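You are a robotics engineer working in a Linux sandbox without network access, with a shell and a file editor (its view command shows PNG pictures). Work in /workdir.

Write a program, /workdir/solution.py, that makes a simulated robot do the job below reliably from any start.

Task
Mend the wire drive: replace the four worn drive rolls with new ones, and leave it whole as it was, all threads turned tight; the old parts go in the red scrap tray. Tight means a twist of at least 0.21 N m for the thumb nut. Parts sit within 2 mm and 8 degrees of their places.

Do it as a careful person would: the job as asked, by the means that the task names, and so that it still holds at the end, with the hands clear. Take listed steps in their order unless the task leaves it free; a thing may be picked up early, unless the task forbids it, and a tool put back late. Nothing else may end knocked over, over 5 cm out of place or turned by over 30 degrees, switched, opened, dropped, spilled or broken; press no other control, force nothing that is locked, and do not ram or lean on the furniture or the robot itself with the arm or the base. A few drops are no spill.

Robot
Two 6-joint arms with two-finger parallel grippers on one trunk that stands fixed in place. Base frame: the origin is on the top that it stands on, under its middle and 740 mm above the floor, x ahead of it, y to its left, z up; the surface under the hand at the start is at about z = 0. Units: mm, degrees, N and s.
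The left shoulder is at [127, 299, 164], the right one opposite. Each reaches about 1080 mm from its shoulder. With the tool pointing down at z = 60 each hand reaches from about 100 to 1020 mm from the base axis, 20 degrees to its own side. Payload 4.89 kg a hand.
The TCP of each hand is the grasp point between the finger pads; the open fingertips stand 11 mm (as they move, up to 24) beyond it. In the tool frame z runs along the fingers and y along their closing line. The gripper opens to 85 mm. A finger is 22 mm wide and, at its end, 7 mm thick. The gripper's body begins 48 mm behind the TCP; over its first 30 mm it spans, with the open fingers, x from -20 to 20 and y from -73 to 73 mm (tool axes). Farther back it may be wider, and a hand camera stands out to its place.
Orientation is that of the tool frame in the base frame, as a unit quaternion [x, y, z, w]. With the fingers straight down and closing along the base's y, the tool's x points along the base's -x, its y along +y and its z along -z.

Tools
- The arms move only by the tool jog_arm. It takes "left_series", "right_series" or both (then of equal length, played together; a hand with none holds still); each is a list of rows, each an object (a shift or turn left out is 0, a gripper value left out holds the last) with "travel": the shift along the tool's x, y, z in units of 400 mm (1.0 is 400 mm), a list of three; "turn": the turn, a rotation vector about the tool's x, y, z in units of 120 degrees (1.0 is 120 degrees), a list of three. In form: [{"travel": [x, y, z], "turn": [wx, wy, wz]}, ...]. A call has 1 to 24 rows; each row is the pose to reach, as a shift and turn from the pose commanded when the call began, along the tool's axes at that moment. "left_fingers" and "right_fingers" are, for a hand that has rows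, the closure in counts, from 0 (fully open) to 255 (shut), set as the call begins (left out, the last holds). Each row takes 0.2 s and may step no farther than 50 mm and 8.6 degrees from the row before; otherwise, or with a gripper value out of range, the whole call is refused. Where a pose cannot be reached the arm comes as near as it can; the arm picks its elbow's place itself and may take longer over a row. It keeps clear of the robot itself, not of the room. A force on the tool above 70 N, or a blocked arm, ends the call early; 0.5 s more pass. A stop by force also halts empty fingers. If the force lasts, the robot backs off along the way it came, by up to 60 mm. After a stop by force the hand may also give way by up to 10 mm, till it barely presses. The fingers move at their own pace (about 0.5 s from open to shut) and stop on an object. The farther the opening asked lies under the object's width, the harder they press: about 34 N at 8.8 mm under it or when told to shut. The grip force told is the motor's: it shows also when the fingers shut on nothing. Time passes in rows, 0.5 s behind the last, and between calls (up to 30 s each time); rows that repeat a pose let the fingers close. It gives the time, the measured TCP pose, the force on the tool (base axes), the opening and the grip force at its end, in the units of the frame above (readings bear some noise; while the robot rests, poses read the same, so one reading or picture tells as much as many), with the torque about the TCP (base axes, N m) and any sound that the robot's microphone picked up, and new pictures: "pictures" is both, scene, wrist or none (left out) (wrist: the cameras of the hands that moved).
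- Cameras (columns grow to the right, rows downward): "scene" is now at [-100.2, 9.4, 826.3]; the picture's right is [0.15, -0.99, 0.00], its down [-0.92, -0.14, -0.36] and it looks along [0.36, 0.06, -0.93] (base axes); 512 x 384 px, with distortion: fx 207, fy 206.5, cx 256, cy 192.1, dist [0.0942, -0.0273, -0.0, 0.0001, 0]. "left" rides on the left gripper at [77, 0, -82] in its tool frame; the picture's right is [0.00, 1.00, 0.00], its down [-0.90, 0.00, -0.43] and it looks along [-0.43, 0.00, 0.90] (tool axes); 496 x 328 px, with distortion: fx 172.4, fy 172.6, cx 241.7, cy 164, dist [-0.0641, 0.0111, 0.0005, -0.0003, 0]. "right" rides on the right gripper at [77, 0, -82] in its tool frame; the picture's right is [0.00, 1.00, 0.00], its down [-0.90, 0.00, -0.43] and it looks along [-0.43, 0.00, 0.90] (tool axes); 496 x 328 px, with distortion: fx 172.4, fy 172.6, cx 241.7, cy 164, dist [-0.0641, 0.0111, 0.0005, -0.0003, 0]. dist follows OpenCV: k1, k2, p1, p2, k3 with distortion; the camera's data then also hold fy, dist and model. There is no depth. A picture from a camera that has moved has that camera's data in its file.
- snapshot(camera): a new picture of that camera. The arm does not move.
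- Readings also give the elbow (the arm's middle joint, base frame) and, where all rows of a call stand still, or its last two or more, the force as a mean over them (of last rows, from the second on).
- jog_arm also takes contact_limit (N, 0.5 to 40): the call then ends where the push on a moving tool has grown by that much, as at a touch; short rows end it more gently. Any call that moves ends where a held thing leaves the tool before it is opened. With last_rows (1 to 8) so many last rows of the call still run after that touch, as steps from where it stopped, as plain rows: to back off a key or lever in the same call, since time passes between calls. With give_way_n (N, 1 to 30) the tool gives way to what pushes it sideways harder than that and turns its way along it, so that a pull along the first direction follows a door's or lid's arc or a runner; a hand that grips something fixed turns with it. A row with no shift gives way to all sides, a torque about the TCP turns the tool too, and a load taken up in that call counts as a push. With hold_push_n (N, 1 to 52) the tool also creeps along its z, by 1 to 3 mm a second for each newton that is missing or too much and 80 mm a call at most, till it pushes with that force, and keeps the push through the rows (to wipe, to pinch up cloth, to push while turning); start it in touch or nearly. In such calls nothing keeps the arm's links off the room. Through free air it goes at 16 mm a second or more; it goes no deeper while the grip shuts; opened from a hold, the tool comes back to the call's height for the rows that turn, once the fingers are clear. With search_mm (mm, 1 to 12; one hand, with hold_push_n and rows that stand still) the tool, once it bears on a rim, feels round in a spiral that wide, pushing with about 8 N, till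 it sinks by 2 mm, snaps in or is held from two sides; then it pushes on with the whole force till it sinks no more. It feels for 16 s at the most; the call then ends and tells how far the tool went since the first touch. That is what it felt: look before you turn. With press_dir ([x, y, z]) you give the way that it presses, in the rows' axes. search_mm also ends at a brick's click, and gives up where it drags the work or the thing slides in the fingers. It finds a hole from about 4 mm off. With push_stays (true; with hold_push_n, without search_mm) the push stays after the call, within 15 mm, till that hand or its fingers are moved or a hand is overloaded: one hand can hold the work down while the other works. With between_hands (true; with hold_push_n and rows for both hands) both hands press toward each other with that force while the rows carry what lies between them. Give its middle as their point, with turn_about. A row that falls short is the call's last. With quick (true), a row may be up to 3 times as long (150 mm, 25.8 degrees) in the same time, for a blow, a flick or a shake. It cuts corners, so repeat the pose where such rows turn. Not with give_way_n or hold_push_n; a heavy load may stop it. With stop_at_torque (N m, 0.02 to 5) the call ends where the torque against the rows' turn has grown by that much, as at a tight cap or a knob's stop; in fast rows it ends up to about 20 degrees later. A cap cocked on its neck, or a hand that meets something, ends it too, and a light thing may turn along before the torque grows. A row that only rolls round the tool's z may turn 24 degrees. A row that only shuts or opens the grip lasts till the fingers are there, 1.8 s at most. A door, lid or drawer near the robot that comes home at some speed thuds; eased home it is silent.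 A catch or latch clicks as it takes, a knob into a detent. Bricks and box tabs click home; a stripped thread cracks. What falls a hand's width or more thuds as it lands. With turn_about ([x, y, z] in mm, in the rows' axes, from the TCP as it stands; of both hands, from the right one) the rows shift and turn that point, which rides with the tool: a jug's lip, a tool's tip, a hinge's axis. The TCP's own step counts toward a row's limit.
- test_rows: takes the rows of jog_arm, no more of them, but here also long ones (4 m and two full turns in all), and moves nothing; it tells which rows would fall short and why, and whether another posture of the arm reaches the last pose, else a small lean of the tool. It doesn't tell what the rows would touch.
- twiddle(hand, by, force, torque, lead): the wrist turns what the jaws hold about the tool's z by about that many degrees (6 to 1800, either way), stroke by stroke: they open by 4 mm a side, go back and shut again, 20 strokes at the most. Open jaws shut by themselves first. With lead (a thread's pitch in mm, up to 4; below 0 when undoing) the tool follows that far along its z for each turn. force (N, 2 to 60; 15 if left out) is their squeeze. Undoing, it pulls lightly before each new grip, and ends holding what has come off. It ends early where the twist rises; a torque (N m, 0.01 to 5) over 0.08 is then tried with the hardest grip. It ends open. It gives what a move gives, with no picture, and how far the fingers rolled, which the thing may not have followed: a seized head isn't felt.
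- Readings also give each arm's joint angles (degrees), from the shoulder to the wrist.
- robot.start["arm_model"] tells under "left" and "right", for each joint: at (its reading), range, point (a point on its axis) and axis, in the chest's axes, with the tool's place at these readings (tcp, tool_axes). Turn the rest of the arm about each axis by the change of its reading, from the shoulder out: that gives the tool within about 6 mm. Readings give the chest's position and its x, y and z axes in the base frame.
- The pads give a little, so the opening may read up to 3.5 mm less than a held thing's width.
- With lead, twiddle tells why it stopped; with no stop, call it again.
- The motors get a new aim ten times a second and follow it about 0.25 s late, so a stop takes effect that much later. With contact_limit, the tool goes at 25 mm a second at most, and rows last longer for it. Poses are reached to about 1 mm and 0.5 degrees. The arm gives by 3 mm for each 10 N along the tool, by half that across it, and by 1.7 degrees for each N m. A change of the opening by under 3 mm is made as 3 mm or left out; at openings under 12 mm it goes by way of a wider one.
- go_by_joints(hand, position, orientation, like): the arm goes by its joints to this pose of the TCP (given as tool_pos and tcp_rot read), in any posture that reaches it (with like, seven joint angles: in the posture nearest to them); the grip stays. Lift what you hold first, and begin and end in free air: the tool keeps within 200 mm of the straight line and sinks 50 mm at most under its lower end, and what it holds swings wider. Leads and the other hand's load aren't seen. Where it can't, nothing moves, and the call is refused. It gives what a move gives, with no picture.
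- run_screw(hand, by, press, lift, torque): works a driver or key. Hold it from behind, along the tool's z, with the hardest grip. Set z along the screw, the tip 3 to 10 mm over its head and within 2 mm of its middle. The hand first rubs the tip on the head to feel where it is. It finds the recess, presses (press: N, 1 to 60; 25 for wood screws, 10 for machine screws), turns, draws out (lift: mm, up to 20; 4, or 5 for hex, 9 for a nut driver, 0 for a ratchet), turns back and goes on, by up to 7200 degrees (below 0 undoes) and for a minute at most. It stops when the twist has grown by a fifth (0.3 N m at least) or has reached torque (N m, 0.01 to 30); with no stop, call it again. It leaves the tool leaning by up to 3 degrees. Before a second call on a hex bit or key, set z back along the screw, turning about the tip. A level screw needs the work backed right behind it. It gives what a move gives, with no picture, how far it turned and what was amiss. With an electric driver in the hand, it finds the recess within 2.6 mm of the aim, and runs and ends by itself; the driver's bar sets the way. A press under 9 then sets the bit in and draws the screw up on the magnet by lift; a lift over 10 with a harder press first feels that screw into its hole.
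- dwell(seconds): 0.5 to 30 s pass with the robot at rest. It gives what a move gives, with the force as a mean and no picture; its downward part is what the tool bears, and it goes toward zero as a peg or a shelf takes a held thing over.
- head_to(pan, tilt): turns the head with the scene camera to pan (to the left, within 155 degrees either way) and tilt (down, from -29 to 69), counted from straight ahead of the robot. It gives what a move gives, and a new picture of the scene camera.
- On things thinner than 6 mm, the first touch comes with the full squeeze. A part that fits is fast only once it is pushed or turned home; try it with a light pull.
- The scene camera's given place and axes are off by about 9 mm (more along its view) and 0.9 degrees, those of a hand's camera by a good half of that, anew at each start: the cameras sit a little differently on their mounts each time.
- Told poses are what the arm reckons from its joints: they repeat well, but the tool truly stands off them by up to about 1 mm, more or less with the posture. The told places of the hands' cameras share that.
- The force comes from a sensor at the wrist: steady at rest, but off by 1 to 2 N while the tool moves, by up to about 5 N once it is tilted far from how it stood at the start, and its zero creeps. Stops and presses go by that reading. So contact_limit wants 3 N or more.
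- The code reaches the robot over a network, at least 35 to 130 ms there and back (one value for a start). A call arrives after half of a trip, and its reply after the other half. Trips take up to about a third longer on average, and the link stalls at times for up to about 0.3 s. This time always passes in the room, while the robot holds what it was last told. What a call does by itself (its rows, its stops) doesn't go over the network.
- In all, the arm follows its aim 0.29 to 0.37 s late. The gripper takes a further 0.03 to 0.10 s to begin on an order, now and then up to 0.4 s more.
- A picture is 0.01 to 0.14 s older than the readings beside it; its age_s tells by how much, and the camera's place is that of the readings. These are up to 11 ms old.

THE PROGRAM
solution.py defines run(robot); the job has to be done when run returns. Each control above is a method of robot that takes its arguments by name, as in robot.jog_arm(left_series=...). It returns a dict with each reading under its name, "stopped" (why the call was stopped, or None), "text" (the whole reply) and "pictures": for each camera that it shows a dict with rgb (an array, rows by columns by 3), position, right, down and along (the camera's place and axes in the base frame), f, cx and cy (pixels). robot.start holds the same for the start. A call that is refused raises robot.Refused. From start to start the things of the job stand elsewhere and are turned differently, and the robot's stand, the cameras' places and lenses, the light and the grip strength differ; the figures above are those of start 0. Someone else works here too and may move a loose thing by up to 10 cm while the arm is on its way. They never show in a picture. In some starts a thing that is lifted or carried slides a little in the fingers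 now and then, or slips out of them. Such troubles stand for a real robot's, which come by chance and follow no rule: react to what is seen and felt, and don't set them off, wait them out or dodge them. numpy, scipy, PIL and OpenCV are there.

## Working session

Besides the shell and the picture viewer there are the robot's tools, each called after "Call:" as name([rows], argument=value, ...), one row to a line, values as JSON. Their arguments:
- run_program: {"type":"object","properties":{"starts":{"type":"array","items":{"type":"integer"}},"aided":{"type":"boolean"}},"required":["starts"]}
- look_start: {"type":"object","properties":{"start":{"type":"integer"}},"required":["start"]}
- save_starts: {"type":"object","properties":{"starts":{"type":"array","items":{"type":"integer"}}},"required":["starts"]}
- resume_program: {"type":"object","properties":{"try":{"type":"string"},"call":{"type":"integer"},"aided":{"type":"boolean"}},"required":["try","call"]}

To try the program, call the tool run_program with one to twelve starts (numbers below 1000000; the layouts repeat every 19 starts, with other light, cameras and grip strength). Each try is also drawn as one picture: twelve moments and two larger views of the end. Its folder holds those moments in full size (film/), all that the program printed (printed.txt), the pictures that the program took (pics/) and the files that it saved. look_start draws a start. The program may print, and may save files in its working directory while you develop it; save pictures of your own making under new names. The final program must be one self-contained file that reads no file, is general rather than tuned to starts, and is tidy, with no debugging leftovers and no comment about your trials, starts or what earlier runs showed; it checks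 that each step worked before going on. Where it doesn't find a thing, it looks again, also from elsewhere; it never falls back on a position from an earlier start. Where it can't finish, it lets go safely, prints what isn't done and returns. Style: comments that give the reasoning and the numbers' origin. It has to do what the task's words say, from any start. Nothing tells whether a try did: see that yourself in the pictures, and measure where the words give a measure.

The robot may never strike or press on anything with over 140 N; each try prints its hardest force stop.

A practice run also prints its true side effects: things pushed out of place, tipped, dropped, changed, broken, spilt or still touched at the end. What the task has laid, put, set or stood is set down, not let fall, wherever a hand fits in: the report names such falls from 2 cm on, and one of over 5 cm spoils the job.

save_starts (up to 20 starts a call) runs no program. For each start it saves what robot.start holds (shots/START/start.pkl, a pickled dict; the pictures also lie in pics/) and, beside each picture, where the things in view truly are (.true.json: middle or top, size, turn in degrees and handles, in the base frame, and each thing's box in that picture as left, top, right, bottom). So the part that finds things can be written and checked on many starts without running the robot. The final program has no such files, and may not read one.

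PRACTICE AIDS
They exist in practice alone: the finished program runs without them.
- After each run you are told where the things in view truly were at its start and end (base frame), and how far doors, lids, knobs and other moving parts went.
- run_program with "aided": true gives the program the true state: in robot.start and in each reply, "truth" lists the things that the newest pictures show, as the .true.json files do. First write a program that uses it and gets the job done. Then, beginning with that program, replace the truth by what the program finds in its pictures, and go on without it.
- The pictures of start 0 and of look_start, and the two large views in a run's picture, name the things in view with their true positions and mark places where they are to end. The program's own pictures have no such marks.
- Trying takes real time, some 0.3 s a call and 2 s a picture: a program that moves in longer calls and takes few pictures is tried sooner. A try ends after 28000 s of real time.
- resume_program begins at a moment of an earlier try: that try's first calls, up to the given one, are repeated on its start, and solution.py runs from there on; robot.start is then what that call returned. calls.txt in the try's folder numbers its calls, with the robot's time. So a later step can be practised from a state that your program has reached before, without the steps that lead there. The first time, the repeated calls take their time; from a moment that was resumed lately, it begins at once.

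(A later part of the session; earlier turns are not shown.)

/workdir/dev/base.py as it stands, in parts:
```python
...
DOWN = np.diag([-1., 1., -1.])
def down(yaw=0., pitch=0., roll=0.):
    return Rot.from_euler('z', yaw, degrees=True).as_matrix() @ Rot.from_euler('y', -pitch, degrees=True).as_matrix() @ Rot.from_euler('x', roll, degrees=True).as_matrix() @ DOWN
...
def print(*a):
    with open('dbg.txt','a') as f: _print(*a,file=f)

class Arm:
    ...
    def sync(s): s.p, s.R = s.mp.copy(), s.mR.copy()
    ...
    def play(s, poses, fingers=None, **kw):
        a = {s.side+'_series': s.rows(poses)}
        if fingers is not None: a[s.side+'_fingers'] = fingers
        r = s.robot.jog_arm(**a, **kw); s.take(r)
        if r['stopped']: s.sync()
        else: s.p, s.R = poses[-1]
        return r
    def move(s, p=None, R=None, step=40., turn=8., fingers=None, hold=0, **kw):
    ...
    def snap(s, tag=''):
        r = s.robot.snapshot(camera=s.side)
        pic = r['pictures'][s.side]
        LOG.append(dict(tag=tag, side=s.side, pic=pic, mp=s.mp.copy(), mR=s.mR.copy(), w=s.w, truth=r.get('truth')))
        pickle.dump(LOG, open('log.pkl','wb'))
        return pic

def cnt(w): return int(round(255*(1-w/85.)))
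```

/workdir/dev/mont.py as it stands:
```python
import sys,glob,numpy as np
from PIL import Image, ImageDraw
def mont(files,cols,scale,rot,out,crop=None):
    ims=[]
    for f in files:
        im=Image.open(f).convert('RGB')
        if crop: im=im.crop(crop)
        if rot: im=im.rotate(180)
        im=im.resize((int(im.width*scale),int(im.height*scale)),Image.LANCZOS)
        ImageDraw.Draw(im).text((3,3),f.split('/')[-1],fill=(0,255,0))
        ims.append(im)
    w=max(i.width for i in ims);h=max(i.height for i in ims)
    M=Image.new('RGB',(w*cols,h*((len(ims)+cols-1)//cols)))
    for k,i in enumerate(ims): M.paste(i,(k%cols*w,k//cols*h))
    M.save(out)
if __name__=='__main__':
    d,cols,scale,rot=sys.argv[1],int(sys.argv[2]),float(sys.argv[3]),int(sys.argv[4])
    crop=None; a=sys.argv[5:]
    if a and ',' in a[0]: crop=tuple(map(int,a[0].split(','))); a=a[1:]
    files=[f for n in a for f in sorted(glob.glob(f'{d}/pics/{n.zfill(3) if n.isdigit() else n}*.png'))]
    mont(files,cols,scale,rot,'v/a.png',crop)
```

View /workdir/v/a.png

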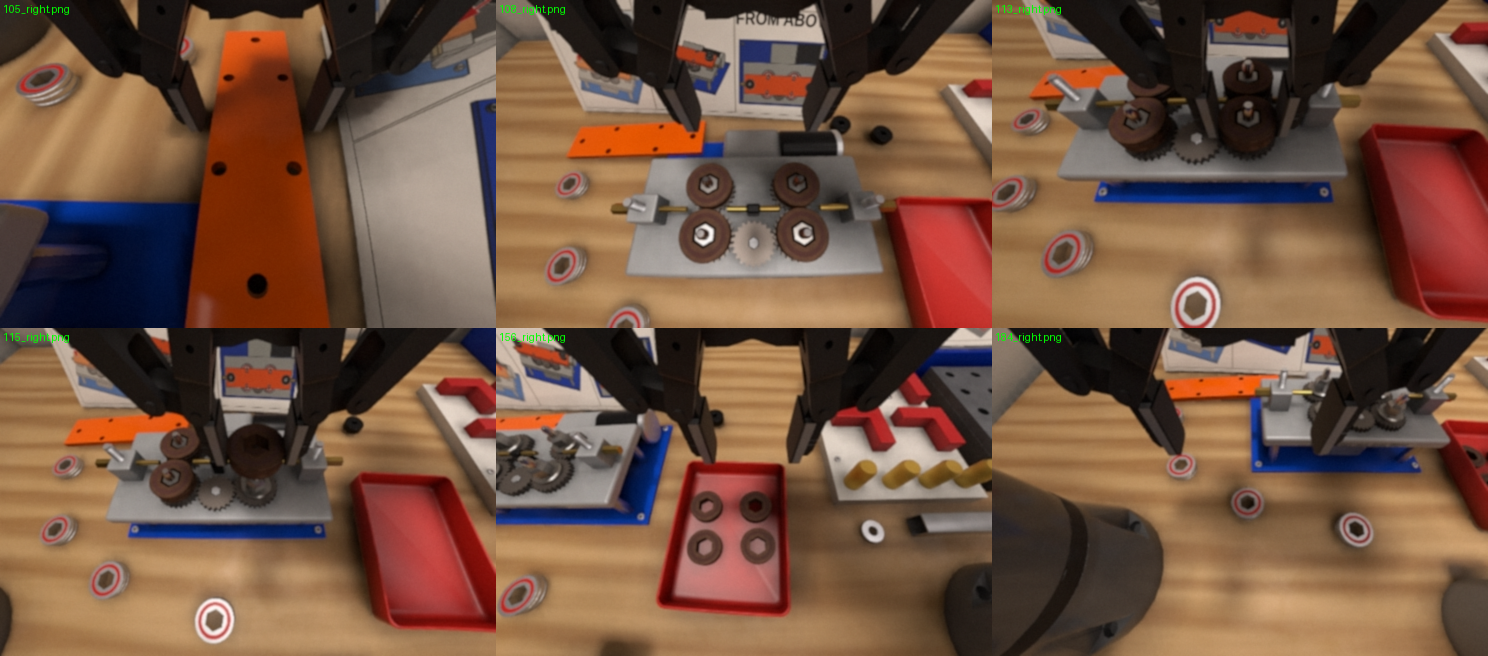

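View /workdir/v/b.png

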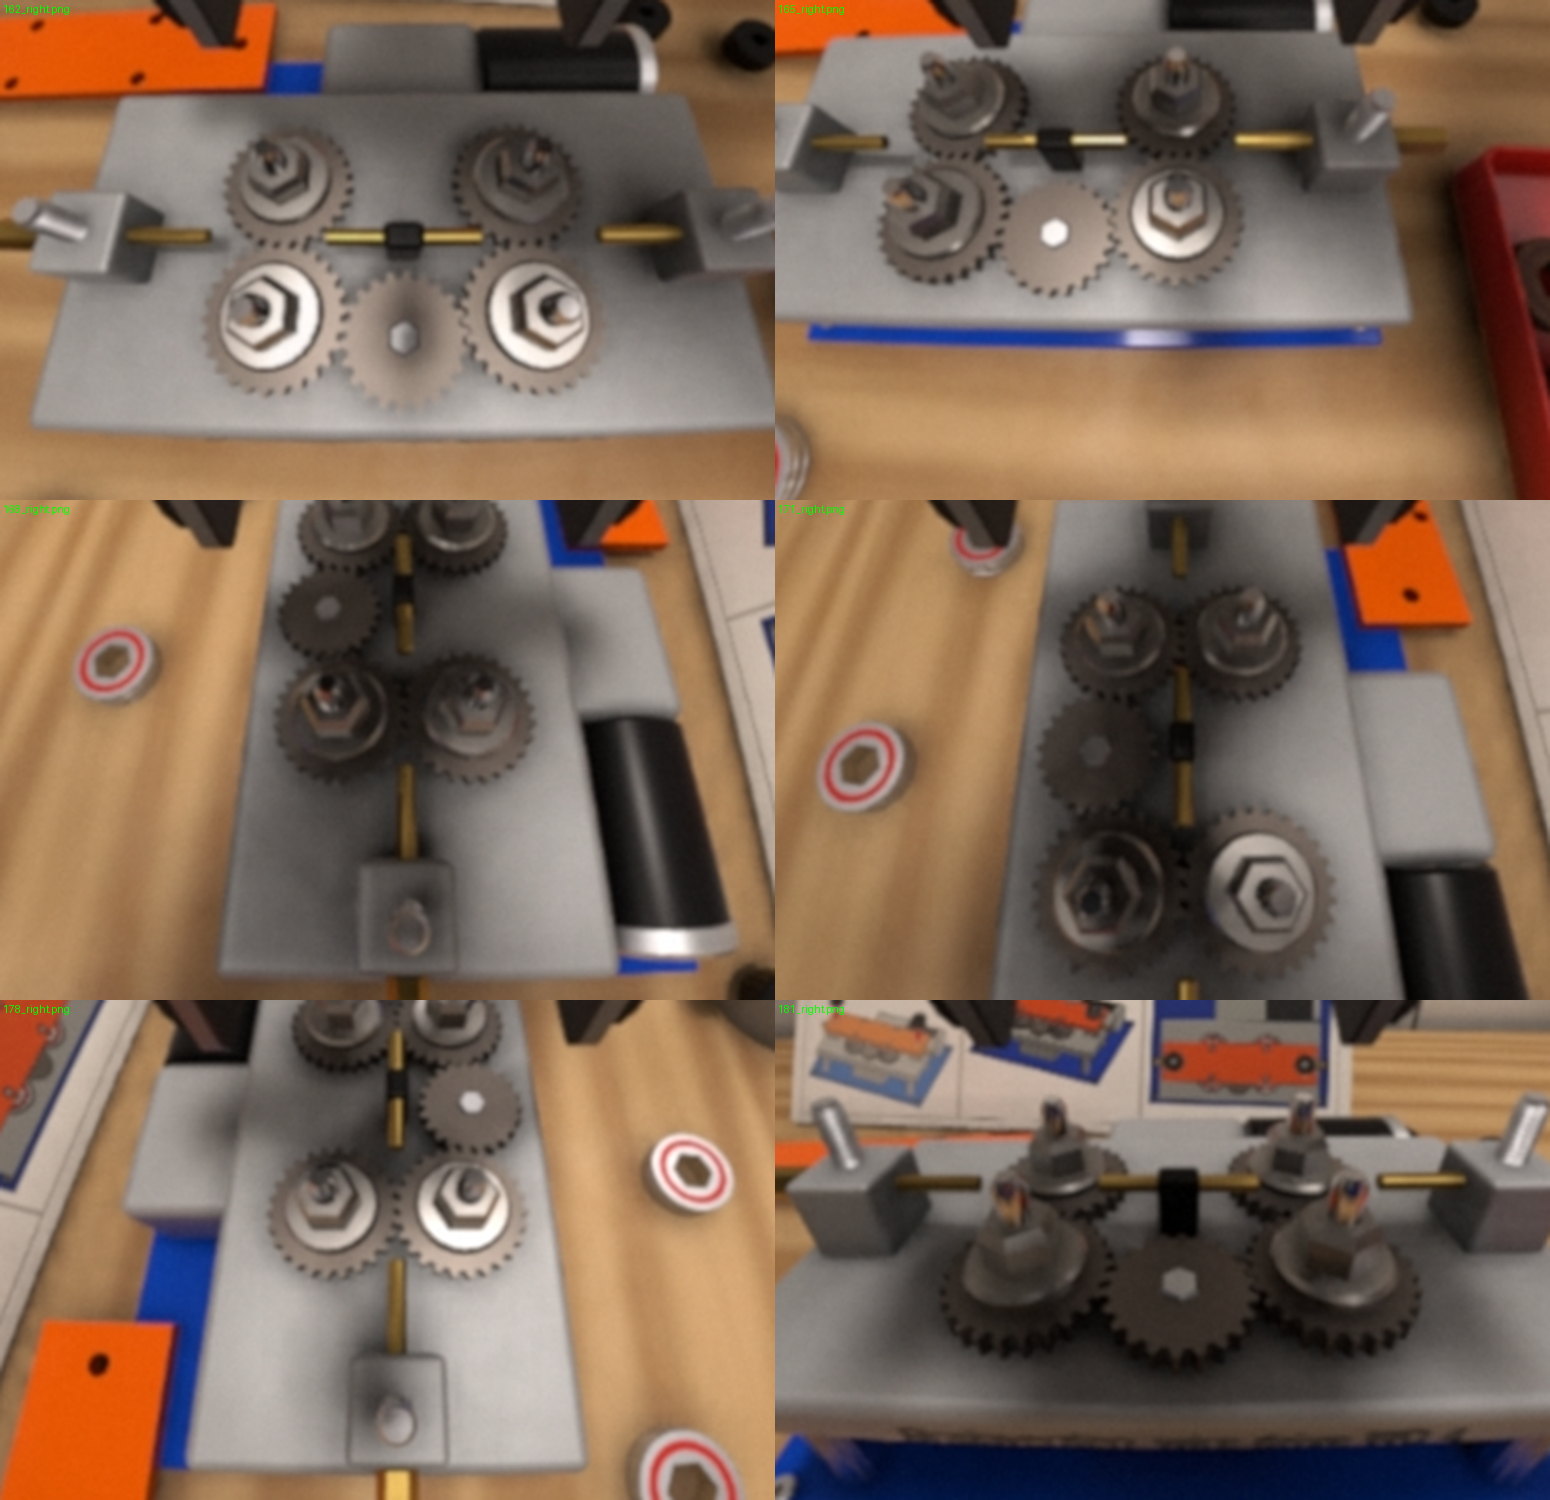

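```bash
cd /workdir; cat >> dev/base.py <<'E'
def fine(a,p,R):
    a.sync(); a.move(p,R)
    for i in range(3):
        if np.linalg.norm((a.mp-p)[:2])<0.25 and np.degrees(Rot.from_matrix(a.mR@R.T).magnitude())<0.25: break
        a.sync(); a.move(p,R)
    a.sync()
def brief(a,tag):
    e=Rot.from_matrix(a.mR@DOWN).as_euler('xyz',degrees=True)
    ex=[l for l in a.r['text'].split('\n') if not l.startswith(('left_','right_','chest','head pan','time','right joints','left joints','stopped'))]
    print(tag,'t',a.r['time'],a.mp,np.round(e,1),'F',a.F,'T',a.T,'w',a.w,(a.r['stopped'] or '').replace('the force on the tool changed by as much as was asked; the commanded pose now lies on the row\'s line, as far along as the tool got','touch')[:200],ex or '')
E
cat > dev/e5.py <<'E'
def run(robot):
    a = Arm(robot,'right')
    a.move([141,250,60],down(93),fingers=cnt(55)); fine(a,[141,250,24],down(93)); a.move(fingers=cnt(30),hold=1); brief(a,'g1'); a.snap('held1')
    a.move(fingers=cnt(55),hold=1); fine(a,[141,250,24],down(3));  a.snap('pre'); a.move(fingers=255,hold=1); brief(a,'g2'); a.snap('held2')
    a.move([141,250,60]); a.snap('held up')
    a.move([141,250,140]); S=np.array([229.5,158,125.])
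    fine(a,S,down(0)); a.snap('over')
    for dx,dy,da in [(0,0,0),(.7,0,0),(-.7,0,0),(0,.7,0),(0,-.7,0),(1.4,0,0),(-1.4,0,0),(0,1.4,0),(0,-1.4,0),(0,0,3),(0,0,-3),(0,0,6),(0,0,-6),(0,0,10),(0,0,-10),(2.2,0,0),(0,2.2,0),(0,0,20),(0,0,0)]:
        p=S+[dx,dy,-11]
        fine(a,p,down(da))
        a.move(a.p-[0,0,20],step=1.5,contact_limit=8); brief(a,f'{dx} {dy} {da}')
        if (dx,dy,da)==(0,0,0): a.snap('in')
        a.sync(); a.move([*a.p[:2],114],step=5)
    a.snap('over')
E
cat dev/base.py dev/e5.py > solution.py
```

```text
(no output)
```

Call:
resume_program(try="005_start0", call=161, aided=true)

```text
start 0: the program ran to its end; ended at 728 s after 136 calls; force stops 2, the hardest at 94 N; side effects: wd roll3 is still touched; picture: runs/006_start0/film.png
truly, at the start (base frame, mm): new drive roll middle [197.0, 342.0, 6.0], turned -4.0 degrees; new drive roll middle [107.0, 124.0, 6.0], turned -97.0 degrees; new drive roll middle [297.0, 377.0, 6.0], turned -66.0 degrees; new drive roll middle [141.0, 250.0, 6.0], turned -27.0 degrees; keeper plate middle [250.0, 120.0, 91.0], turned -90.0 degrees; thumb nut middle [250.0, 212.0, 104.0], turned -90.0 degrees; thumb nut middle [250.0, 28.0, 104.0], turned -90.0 degrees; worn drive roll middle [229.0, 158.0, 80.0], turned -90.0 degrees; worn drive roll middle [229.0, 82.0, 80.0], turned -90.0 degrees; worn drive roll middle [270.0, 158.0, 80.0], turned -90.0 degrees; worn drive roll middle [270.0, 82.0, 80.0], turned -90.0 degrees; red scrap tray top [183.0, -111.0, 4.0], turned -93.0 degrees; leaflet middle [516.0, 205.0, 133.0], turned -95.0 degrees; red scrap tray middle [183.0, -111.0, 15.0], turned -93.0 degrees
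truly, at the end (base frame, mm): new drive roll middle [197.0, 342.0, 6.0], turned -4.0 degrees; new drive roll middle [107.0, 124.0, 6.0], turned -97.0 degrees; new drive roll middle [297.0, 377.0, 6.0], turned -66.0 degrees; new drive roll middle [227.0, 158.0, 97.0], turned -31.0 degrees; keeper plate middle [370.0, 300.0, 7.0], turned -90.0 degrees; thumb nut middle [390.0, -19.0, 9.0], turned 89.0 degrees; thumb nut middle [370.0, -80.0, 9.0], turned 91.0 degrees; worn drive roll middle [162.0, -146.0, 10.0], turned -91.0 degrees; worn drive roll middle [161.0, -85.0, 10.0], turned -90.0 degrees; worn drive roll middle [211.0, -144.0, 10.0], turned -91.0 degrees; worn drive roll middle [212.0, -82.0, 10.0], turned -91.0 degrees; red scrap tray top [183.0, -115.0, 4.0], turned -93.0 degrees; leaflet middle [516.0, 205.0, 133.0], turned -95.0 degrees; red scrap tray middle [183.0, -115.0, 15.0], turned -93.0 degrees; stop pin middle [240.0, -274.0, 30.0], turned 90.0 degrees
```

```bash
cd /workdir; cut -c1-200 runs/006_start0/dbg.txt; tail -1 runs/006_start0/calls.txt; python3 dev/mont.py runs/006_start0 4 3 1 180,140,310,260 '*[0-9]_right'
```

```text
g1 t 578.3 [141.7 249.5  23.5] [ 0.2 -0.3 93.3] F [-0.8 -0.9  0.9] T [ 0.13 -0.12  0.03] w 40.0  
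g2 t 587.5 [140.6 249.8  23.5] [-0.1 -0.2  2.9] F [ 0.5 -0.5 -0.5] T [0.1  0.07 0.01] w 40.0  ['stops so far: 2, the hardest at 94 N']
0 0 0 t 599.1 [229.5 158.2 108.9] [ 0.1 -0.2 -0.1] F [ 0.3 -0.2  1.4] T [0.05 0.09 0.03] w 40.0 stopped in row 7 (right hand): touch ['stops so far: 2, the hardest at 94 N']
0.7 0 0 t 607.4 [231.6 157.8  97.4] [ 0.  -0.1 -0.1] F [ 3.5 -0.3  0.5] T [0.16 0.01 0.03] w 40.0 stopped in row 14 (right hand): touch ['stops so far: 2, the hardest at 94 N']
-0.7 0 0 t 614.3 [228.9 158.3 109. ] [ 0.  -0.1 -0.1] F [-1.  -0.3  1.5] T [ 0.05 -0.11  0.02] w 40.0 stopped in row 7 (right hand): touch ['stops so far: 2, the hardest at 94 N']
0 0.7 0 t 620.8 [229.6 158.2 108.8] [ 0.  -0.1 -0.1] F [-0.3 -0.2  0.8] T [0.04 0.   0.02] w 40.0 stopped in row 8 (right hand): touch ['stops so far: 2, the hardest at 94 N']
0 -0.7 0 t 624.8 [229.5 157.2 108.9] [ 0.  -0.1 -0.1] F [-0.8  0.   0.9] T [ 0.02 -0.04  0.02] w 40.0 stopped in row 8 (right hand): touch ['stops so far: 2, the hardest at 94 N']
1.4 0 0 t 632.7 [231.7 157.8  97.4] [0.2 0.1 0. ] F [ 0.7 -1.   0.9] T [0.1  0.05 0.02] w 40.0 stopped in row 14 (right hand): touch ['stops so far: 2, the hardest at 94 N']
-1.4 0 0 t 639.7 [228.2 158.4 108.7] [0.2 0.1 0. ] F [-0.7 -1.1  1.4] T [ 0.17 -0.06  0.03] w 40.0 stopped in row 8 (right hand): touch ['stops so far: 2, the hardest at 94 N']
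0 1.4 0 t 646.3 [229.2 159.3 108.7] [-0.3  0.1 -0. ] F [-0.3  0.   0.9] T [0.01 0.   0.02] w 40.0 stopped in row 8 (right hand): touch ['stops so far: 2, the hardest at 94 N']
0 -1.4 0 t 654.3 [231.2 157.7  97.9] [-0.1 -0.8  0. ] F [3.7 0.7 0.7] T [ 0.08 -0.08  0.05] w 40.0 stopped in row 14 (right hand): touch ['stops so far: 2, the hardest at 94 N']
0 0 3 t 662.7 [231.4 157.9  97.6] [-0.2 -0.3  2.8] F [2.8 0.1 0.5] T [ 0.08 -0.06  0.01] w 40.0 stopped in row 14 (right hand): touch ['stops so far: 2, the hardest at 94 N']
0 0 -3 t 669.6 [228.6 158.7 108.8] [ 0.4 -0.2 -3.3] F [ 0.1 -0.7  1.6] T [0.09 0.05 0.02] w 40.0 stopped in row 7 (right hand): touch ['stops so far: 2, the hardest at 94 N']
0 0 6 t 676.9 [230.8 157.8 106.6] [-0.1 -0.3  6.1] F [1.9 0.2 0.2] T [ 0.11 -0.1   0.01] w 40.0 stopped in row 10 (right hand): touch ['stops so far: 2, the hardest at 94 N']
0 0 -6 t 683.6 [229.1 157.7 108.9] [-0.4  0.2 -6.1] F [-0.4 -0.1  1. ] T [ 0.02 -0.01  0.02] w 40.0 stopped in row 7 (right hand): touch ['stops so far: 2, the hardest at 94 N']
0 0 10 t 690.9 [231.6 158.1 106.5] [-0.1 -0.1  9.8] F [2.8 0.5 0.4] T [ 0.06 -0.1   0.02] w 40.0 stopped in row 9 (right hand): touch ['stops so far: 2, the hardest at 94 N']
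0 0 -10 t 697.9 [228.8 157.9 108.9] [  0.4  -0.1 -10.4] F [-0.1 -0.1  1. ] T [0.02 0.02 0.04] w 40.0 stopped in row 8 (right hand): touch ['stops so far: 2, the hardest at 94 N']
2.2 0 0 t 706.2 [232.1 157.8  97.3] [-0.1  0.2 -0.1] F [-0.3 -0.2  0.7] T [0.02 0.04 0.02] w 40.0 stopped in row 14 (right hand): touch ['stops so far: 2, the hardest at 94 N']
0 2.2 0 t 713.2 [228.9 160.2 108.9] [-0.1 -0.2  0. ] F [ 0.4 -0.1  1.3] T [0.03 0.06 0.03] w 40.0 stopped in row 8 (right hand): touch ['stops so far: 2, the hardest at 94 N']
0 0 20 t 719.3 [229.3 158.  108.7] [-0.1 -0.3 20. ] F [-0.7  0.1  1.1] T [ 0.01 -0.08  0.04] w 40.0 stopped in row 7 (right hand): touch ['stops so far: 2, the hardest at 94 N']
0 0 0 t 726.3 [229.  157.9 108.8] [0.3 0.5 0.2] F [-0.1 -0.1  1.3] T [0.03 0.05 0.03] w 40.0 stopped in row 8 (right hand): touch ['stops so far: 2, the hardest at 94 N']
297 727.5 s snapshot
```

View /workdir/v/a.png

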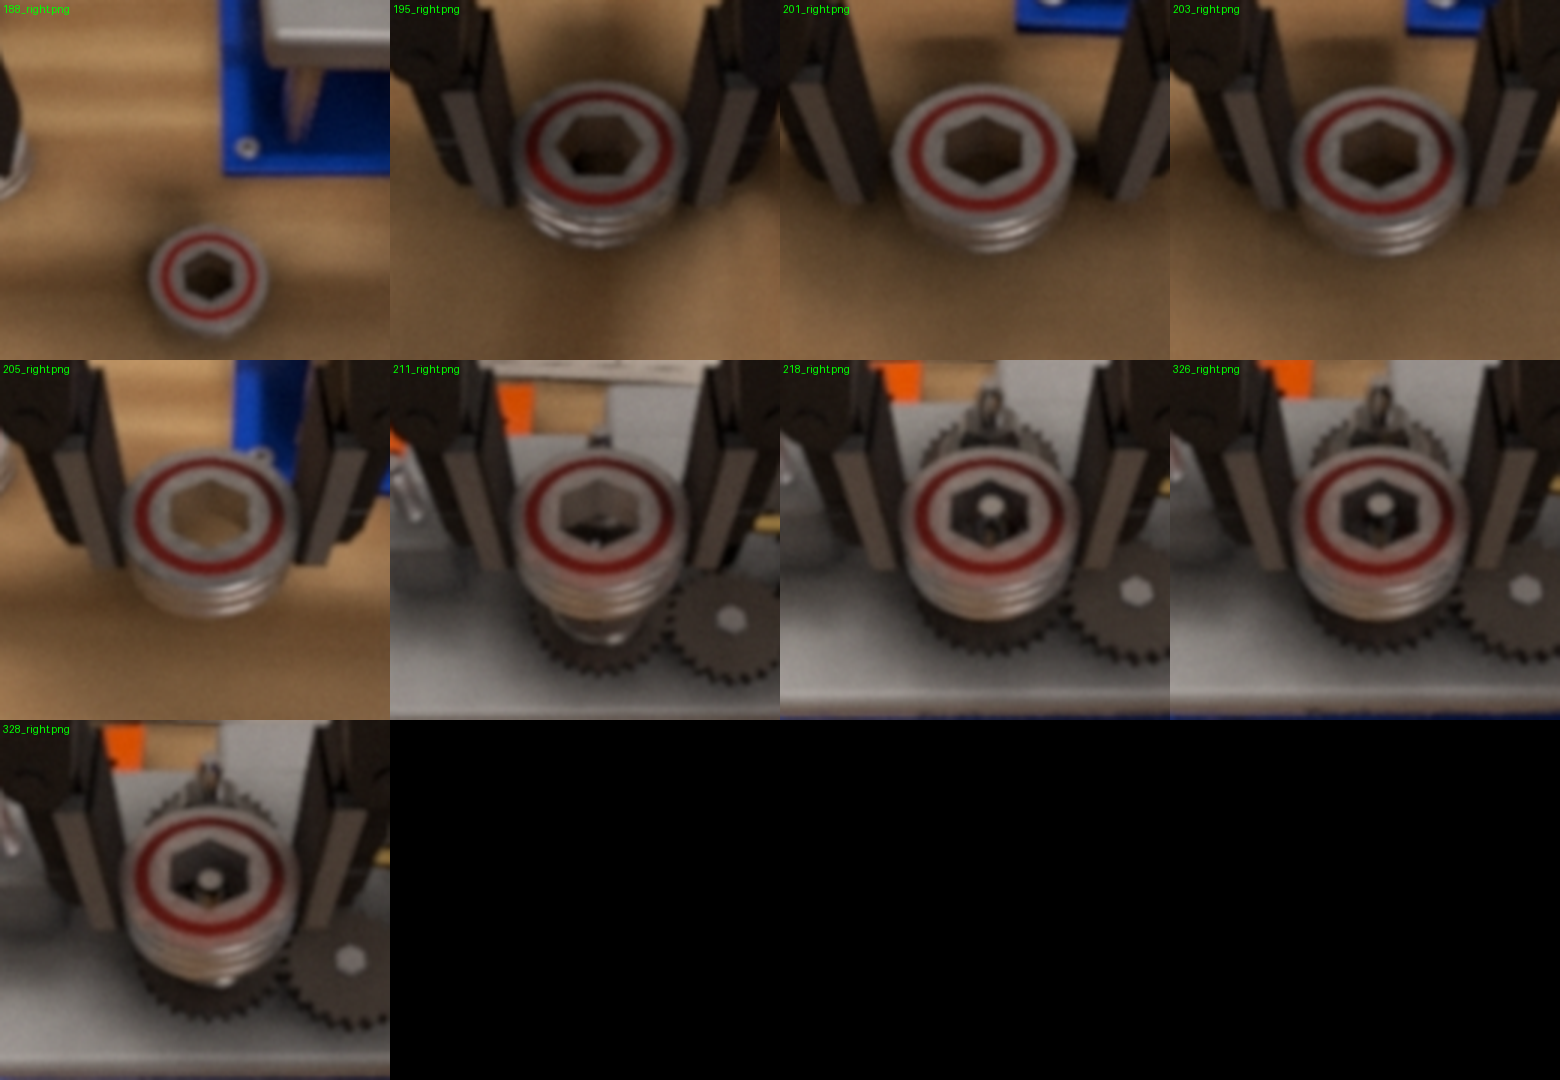

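```bash
cd /workdir; sed -n 162,178p runs/006_start0/calls.txt; cat > dev/cam.py <<'E'
import numpy as np, cv2, pickle
from scipy.spatial.transform import Rotation as Rot
class View:
    def __init__(s,pic,mount=np.zeros(6)):
        s.pic=pic; s.rgb=np.asarray(pic['rgb'],np.float32)
        A=np.column_stack([pic['right'],pic['down'],pic['along']]); u,_,vt=np.linalg.svd(A); A=u@vt
        s.c=np.asarray(pic['position'],float)+A@mount[:3]; s.A=A@Rot.from_rotvec(np.radians(mount[3:])).as_matrix()
        s.f=np.array([pic['f'],pic.get('fy',pic['f'])]); s.o=np.array([pic['cx'],pic['cy']]); s.k=np.asarray(pic.get('dist',np.zeros(5)),float)
    def px(s,P):
        q=(np.asarray(P,float)-s.c)@s.A; x,y=q[...,0]/q[...,2],q[...,1]/q[...,2]; r=x*x+y*y; k1,k2,p1,p2,k3=s.k
        g=1+r*(k1+r*(k2+r*k3))
        return np.stack([x*g+2*p1*x*y+p2*(r+2*x*x), y*g+p1*(r+2*y*y)+2*p2*x*y],-1)*s.f+s.o
    def ortho(s,c,z,hx,hy,res):
        X,Y=np.meshgrid(c[0]-np.arange(-hx,hx,res),c[1]-np.arange(-hy,hy,res),indexing='ij')
        uv=s.px(np.stack([X,Y,0*X+z],-1)).astype(np.float32)
        return cv2.remap(s.rgb,uv[...,0],uv[...,1],cv2.INTER_CUBIC)
def box(x0,x1,y0,y1,z0,z1):
    E=[]
    for z in (z0,z1): E+=[((x0,y0,z),(x1,y0,z)),((x1,y0,z),(x1,y1,z)),((x1,y1,z),(x0,y1,z)),((x0,y1,z),(x0,y0,z))]
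    E+=[((x,y,z0),(x,y,z1)) for x in (x0,x1) for y in (y0,y1)]
    return [np.linspace(a,b,20) for a,b in E]
def circ(x,y,z,r,n=48,a0=0):
    t=np.linspace(0,2*np.pi,n+1)+a0; return [np.stack([x+r*np.cos(t),y+r*np.sin(t),0*t+z],-1)]
def draw(v,lines,off=0,S=3,col=(0,255,0),im=None,gain=1.):
    if im is None: im=np.clip(cv2.resize(v.rgb*gain,None,fx=S,fy=S,interpolation=cv2.INTER_CUBIC),0,255).astype(np.uint8)
    for L in lines:
        uv=(v.px(L+off)+.5)*S-.5
        if np.abs(uv).max()<1e4: cv2.polylines(im,[np.round(uv*16).astype(np.int32)],False,col,1,cv2.LINE_AA,4)
    return im
E
python3 - <<'E'
import sys; sys.path.insert(0,'dev')
from cam import *
from PIL import Image
L=pickle.load(open('runs/006_start0/log.pkl','rb'))
print([l['tag'] for l in L], L[0]['truth'][0])
ims=[np.rot90(L[i]['pic']['rgb'],2) for i in (0,1)]
Image.fromarray(np.hstack(ims)).save('v/a.png')
E
```

```text
162 573.7 s jog_arm
163 574.5 s jog_arm
164 575.4 s jog_arm
165 576.2 s jog_arm
166 577.1 s jog_arm
167 578.3 s jog_arm
168 578.4 s snapshot
169 579.7 s jog_arm
170 581.3 s jog_arm
171 582.7 s jog_arm
172 584.7 s jog_arm
173 585.6 s jog_arm
174 585.6 s snapshot
175 587.5 s jog_arm
176 587.6 s snapshot
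177 588.4 s jog_arm
178 588.5 s snapshot
['held1', 'pre', 'held2', 'held up', 'over', 'in', 'in', 'over'] {'name': 'new drive roll', 'centre': [197.0, 342.0, 6.0], 'size': [40.0, 40.0, 12.0], 'yaw': -4.0, 'tilt': 0, 'foot_top_z': [0.0, 12.0]}
```

View /workdir/v/a.png

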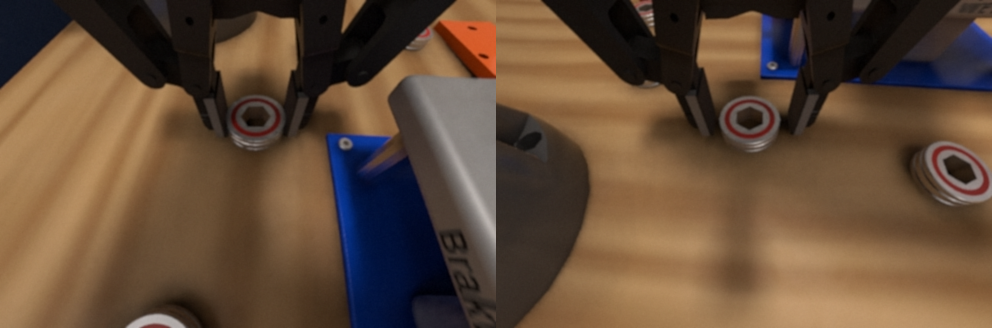

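```bash
cd /workdir; cat > dev/cal0.py <<'E'
import sys; sys.path.insert(0,'dev')
from cam import *
from scipy.optimize import least_squares
from scipy.ndimage import map_coordinates, gaussian_filter1d
np.set_printoptions(precision=3,suppress=True,linewidth=200)
L=pickle.load(open('runs/002_start0/log.pkl','rb'))[7:13]+pickle.load(open('runs/004_start0/log.pkl','rb'))[:11]
L=[l for l in L if l['tag'] not in('nut down',)]; del L[3]
def outline(c,pose):
    P=[];N=[]
    for n,h,l in [((1,0),28,108),((-1,0),28,108),((0,1),108,28),((0,-1),108,28)]:
        n=np.array([*n,0.]); t=np.array([-n[1],n[0],0])
        z=87 if (c-[*pose[:2],0])@n>h else 95
        for u in np.arange(-l+3,l-2,2.): P.append(n*h+t*u+[0,0,z]); N.append(n)
    return np.array(P),np.array(N)
x=np.r_[np.zeros(6),250,120,0,0]
def W(P,x): return Rot.from_euler('z',x[8],degrees=True).apply(P)+[x[6],x[7],0]
for reach in (12,8,4,3,3):
    obs=[]
    for l in L:
        v=View(l['pic'],x[:6]); P,N=outline(v.c,x[6:8]); uv=v.px(W(P,x)); T=np.cross(N,[0,0,1]); t=v.px(W(P+T*.1,x))-uv; n=t[:,::-1]*[1,-1]; n/=np.linalg.norm(n,axis=1)[:,None]
        n*=np.sign(((v.px(W(P+N*.1,x))-uv)*n).sum(1))[:,None]
        ch=v.rgb[...,0]-1.3*v.rgb[...,1]
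        s=np.arange(-reach-2,reach+2.01,.25); q=uv[:,None]+n[:,None]*s[None,:,None]
        pr=map_coordinates(ch,[q[...,1],q[...,0]],order=1,cval=np.nan)
        g=-gaussian_filter1d(pr,4,axis=1,order=1)*4; ok=np.isfinite(g).all(1); g=np.nan_to_num(g)
        k=g[:,8:-8].argmax(1)+8; i=np.arange(len(k)); a,b,c=g[i,k-1],g[i,k],g[i,k+1]
        ok&=(b>8)&(b>=a)&(b>=c); d=s[k]+.125*(a-c)/np.minimum(a-2*b+c,-1e-6)
        obs.append((l['pic'],P[ok],(uv+n*d[:,None])[ok],n[ok]))
    def res(x): return [((View(p,x[:6]).px(W(P,x))-u)*n).sum(1)+x[9] for p,P,u,n in obs]
    x=least_squares(lambda x:np.concatenate(res(x)),x,loss='cauchy',f_scale=reach/10).x
    print(x)
print([(len(r),round(np.median(np.abs(r)),2)) for r in res(x)])
np.save('dev/mount0.npy',x)
E
python3 dev/cal0.py; cat > dev/geo.py <<'E'
import sys; sys.path.insert(0,'dev')
from cam import *
from PIL import Image
x=np.load('dev/mount0.npy'); off=np.array([x[6],x[7],0])
A=pickle.load(open('runs/002_start0/log.pkl','rb'));B=pickle.load(open('runs/004_start0/log.pkl','rb'));C=pickle.load(open('runs/005_start0/log.pkl','rb'));D=pickle.load(open('runs/006_start0/log.pkl','rb'))
M=box(-58,112,-116,116,0,3)+box(-52,52,-110,110,48,60)+box(52,108,-92,30,3,60)+box(-12,12,80,104,60,87)+box(-12,12,-104,-80,60,87)+box(-3,3,-122,122,77,83)
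for sy in(1,-1):
    M+=circ(0,92*sy,106,4)
    for sx in (1,-1): M+=circ(20.5*sx,38*sy,95,3)+circ(20.5*sx,38*sy,85,9.8,6)
ims=[np.rot90(draw(View(l['pic'],x[:6]),M,off,S=2,gain=1.3),2)[100:600] for l in (A[10],C[12],B[5],B[8],C[18],C[14])]
Image.fromarray(np.vstack([np.hstack(ims[i:i+2]) for i in (0,2,4)])).save('v/a.png')
E
python3 dev/geo.py
```

```text
[  0.853  -1.939   4.201  -0.136   0.327   0.483 250.135 119.288  -0.038  -0.083]
[  0.742  -1.809   4.175  -0.104   0.354   0.466 250.165 119.28   -0.008  -0.039]
[  0.541  -1.623   4.103  -0.081   0.406   0.432 250.227 119.286   0.037   0.016]
[  0.501  -1.566   4.092  -0.076   0.416   0.437 250.242 119.301   0.035   0.022]
[  0.504  -1.565   4.09   -0.076   0.415   0.437 250.242 119.3     0.035   0.023]
[(222, np.float64(0.22)), (215, np.float64(0.33)), (219, np.float64(0.69)), (245, np.float64(0.32)), (218, np.float64(0.37)), (189, np.float64(0.56)), (227, np.float64(0.79)), (229, np.float64(0.63)), (169, np.float64(0.69)), (182, np.float64(0.44)), (232, np.float64(0.35)), (247, np.float64(0.28)), (260, np.float64(0.16)), (210, np.float64(0.19))]
```

View /workdir/v/a.png

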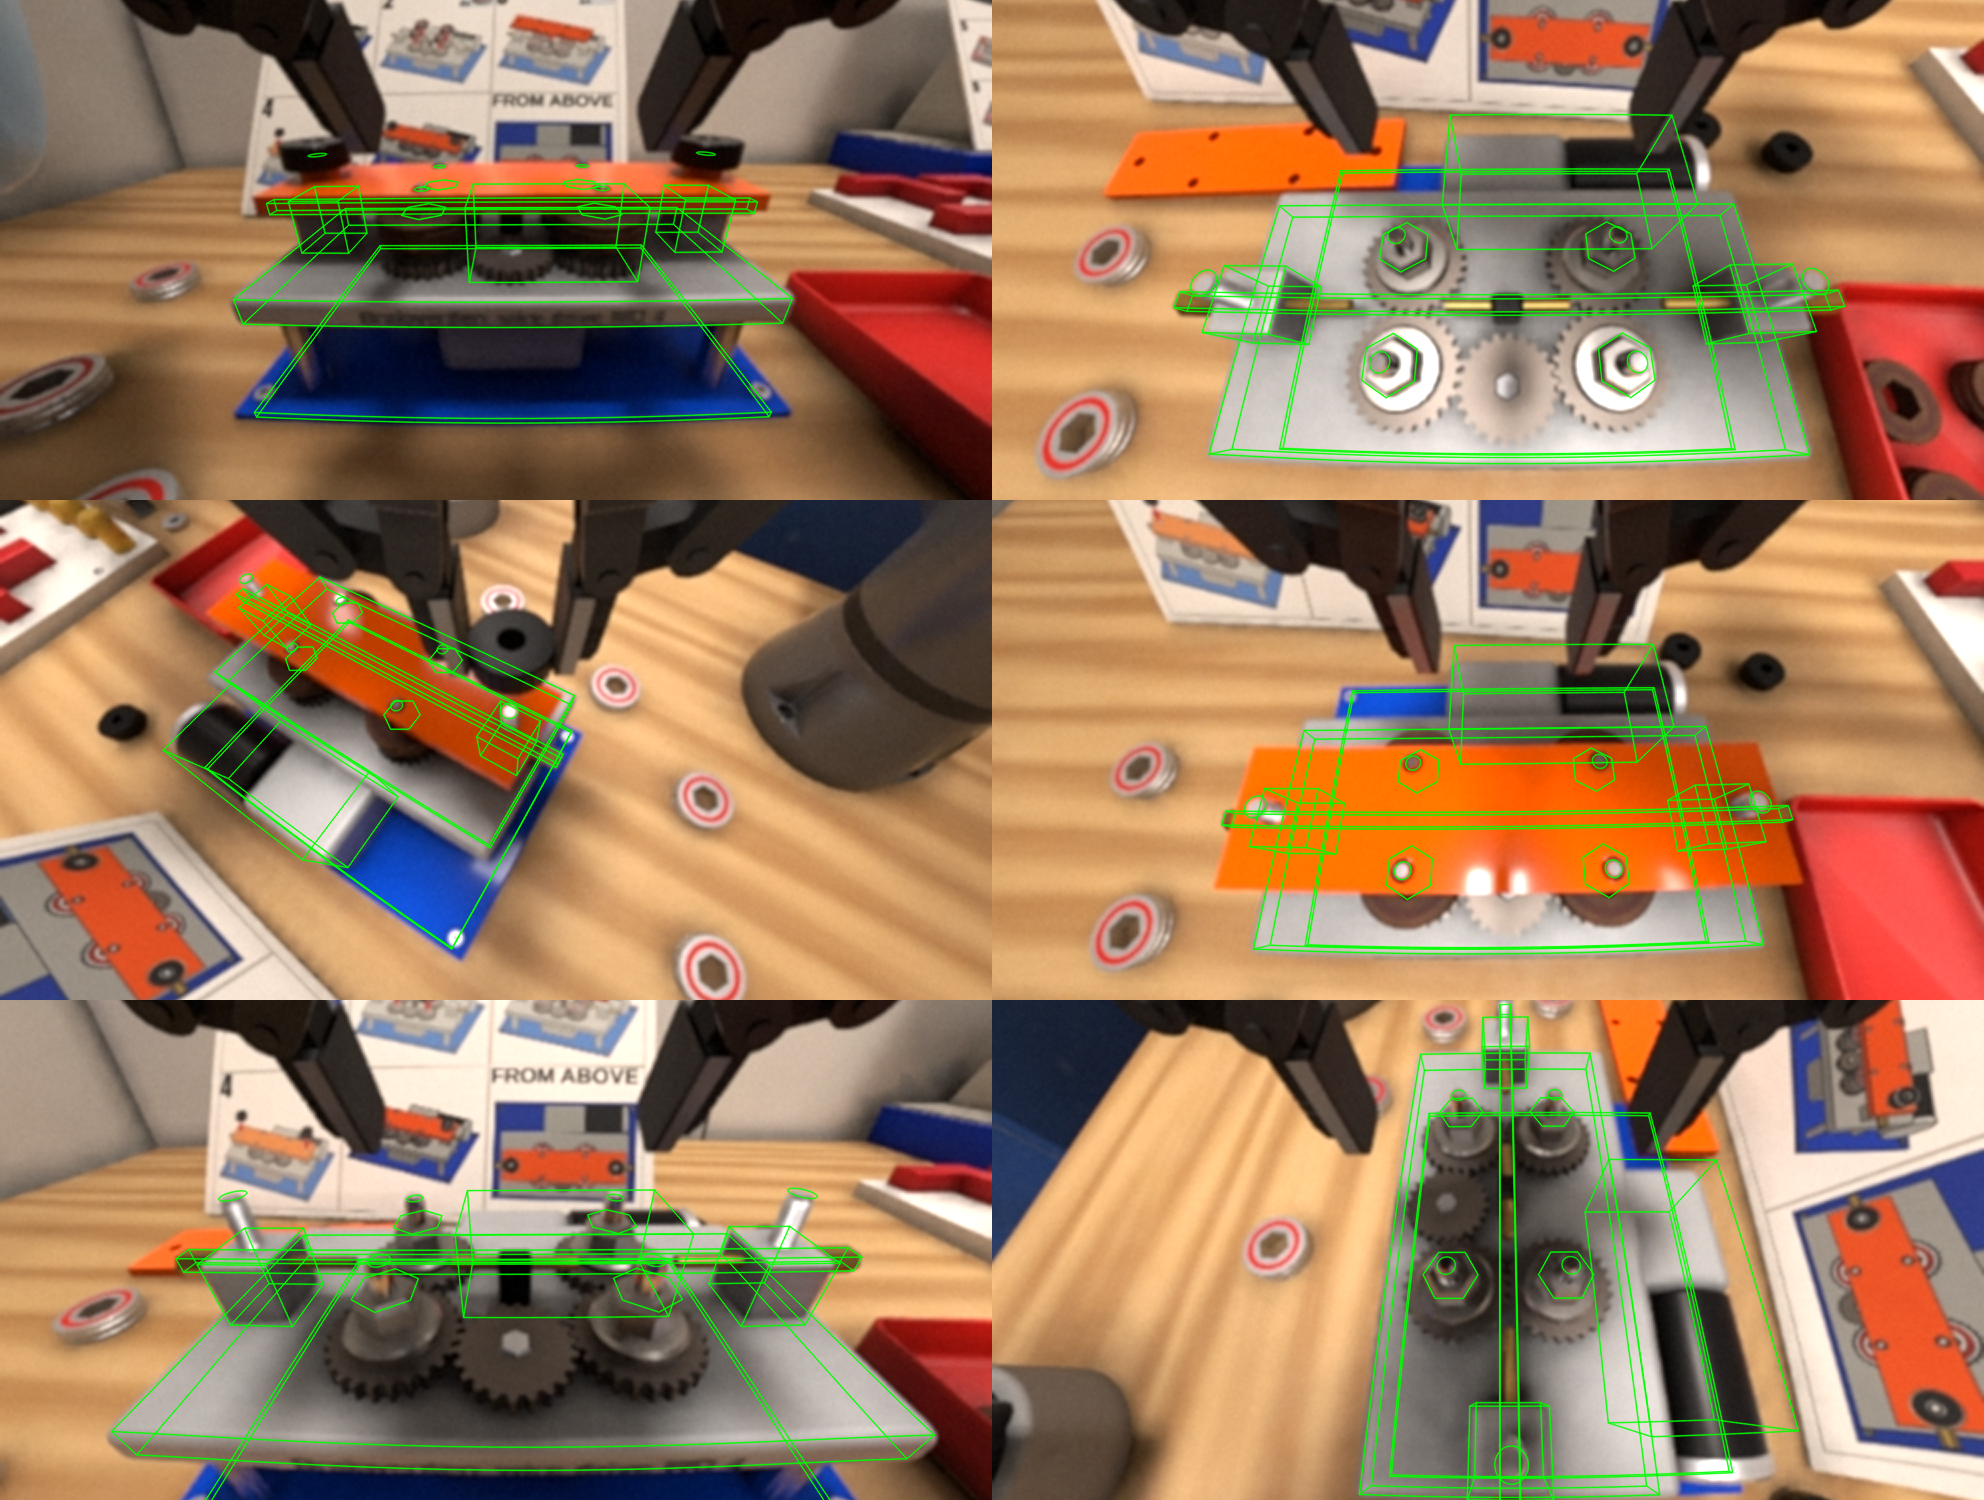

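```bash
cd /workdir; cat > dev/e6.py <<'E'
def run(robot):
    a = Arm(robot,'right')
    a.move(a.p+[0,0,20],hold=10); brief(a,'rest'); a.sync(); p0=a.p.copy()
    for d,h in [([.5,0,0],0),([.5,0,0],0),([.5,0,0],3),([-.5,0,0],0),([-.5,0,0],3),([0,.5,0],0),([0,.5,0],3),([0,0,30],0),([0,0,30],3),([0,0,0],0),([0,0,0],0),([0,0,0],0),([0,0,0],5),([60,0,0],5),([0,0,0],5),([0,60,0],5),([0,0,0],5)]:
        a.move(p0+d,hold=h); print(d,h,a.mp-a.p)
    a.move([231.5,158,114],down(12),hold=3); a.move(a.p-[0,0,20],step=2,contact_limit=6); brief(a,'touch')
    a.play([(a.p,down(y)) for y in np.linspace(12,-8,21)],hold_push_n=6,stop_at_torque=0.15); brief(a,'wiggle'); a.sync()
    a.play([(a.p,a.R)]*6,hold_push_n=20); brief(a,'press'); a.sync()
    a.move(fingers=cnt(50),hold=1); brief(a,'open'); a.sync(); a.move([*a.p[:2],150],down()); a.move([300,120,150]); a.snap('seated')
    a.move([370,300,150],down(90),fingers=cnt(70)); a.sync(); a.move([370,300,50],down(90)); a.snap('plate'); a.move([370,300,24],step=3,contact_limit=5); brief(a,'at plate')
    a.move(fingers=255,hold=1); brief(a,'grip'); a.move([370,300,150]); a.snap('plate held')
    a.move([250,120,150]); a.move([250,120,130],hold=4); a.snap('plate held'); brief(a,'over')
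    for dx,dy,da in [(0,0,0),(1,0,0),(-1,0,0),(0,1,0),(0,-1,0),(2,0,0),(-2,0,0),(0,2,0),(0,-2,0),(0,0,.7),(0,0,-.7),(0,0,1.4),(0,0,-1.4)]:
        a.sync(); a.move([250+dx,120+dy,128],down(90+da),hold=4); brief(a,'   from')
        a.move(a.p-[0,0,24],step=1.5,contact_limit=8); brief(a,f'{dx} {dy} {da}')
        a.sync(); a.move([*a.p[:2],129],step=4,hold=3)
    a.snap('plate held')
E
cat dev/base.py dev/e6.py > solution.py
```

```text
(no output)
```

Call:
resume_program(try="006_start0", call=297, aided=true)

```text
start 0: the program ran to its end; ended at 868 s after 76 calls; force stops 2, the hardest at 94 N; side effects: wd keeper is still touched; picture: runs/007_start0/film.png
truly, at the start (base frame, mm): new drive roll middle [197.0, 342.0, 6.0], turned -4.0 degrees; new drive roll middle [107.0, 124.0, 6.0], turned -97.0 degrees; new drive roll middle [297.0, 377.0, 6.0], turned -66.0 degrees; new drive roll middle [141.0, 250.0, 6.0], turned -27.0 degrees; keeper plate middle [250.0, 120.0, 91.0], turned -90.0 degrees; thumb nut middle [250.0, 212.0, 104.0], turned -90.0 degrees; thumb nut middle [250.0, 28.0, 104.0], turned -90.0 degrees; worn drive roll middle [229.0, 158.0, 80.0], turned -90.0 degrees; worn drive roll middle [229.0, 82.0, 80.0], turned -90.0 degrees; worn drive roll middle [270.0, 158.0, 80.0], turned -90.0 degrees; worn drive roll middle [270.0, 82.0, 80.0], turned -90.0 degrees; red scrap tray top [183.0, -111.0, 4.0], turned -93.0 degrees; leaflet middle [516.0, 205.0, 133.0], turned -95.0 degrees; red scrap tray middle [183.0, -111.0, 15.0], turned -93.0 degrees
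truly, at the end (base frame, mm): new drive roll middle [197.0, 342.0, 6.0], turned -4.0 degrees; new drive roll middle [107.0, 124.0, 6.0], turned -97.0 degrees; new drive roll middle [297.0, 377.0, 6.0], turned -66.0 degrees; new drive roll middle [229.0, 158.0, 80.0], turned -34.0 degrees; keeper plate middle [250.0, 119.0, 112.0], turned -92.0 degrees; thumb nut middle [390.0, -19.0, 9.0], turned 89.0 degrees; thumb nut middle [370.0, -80.0, 9.0], turned 91.0 degrees; worn drive roll middle [162.0, -146.0, 10.0], turned -91.0 degrees; worn drive roll middle [161.0, -85.0, 10.0], turned -90.0 degrees; worn drive roll middle [211.0, -144.0, 10.0], turned -91.0 degrees; worn drive roll middle [212.0, -82.0, 10.0], turned -91.0 degrees; red scrap tray top [183.0, -115.0, 4.0], turned -93.0 degrees; red scrap tray middle [183.0, -115.0, 15.0], turned -93.0 degrees; leaflet middle [516.0, 205.0, 133.0], turned -95.0 degrees; stop pin middle [240.0, -274.0, 30.0], turned 90.0 degrees; thick washer middle [177.0, -290.0, 4.0], turned 90.0 degrees
```

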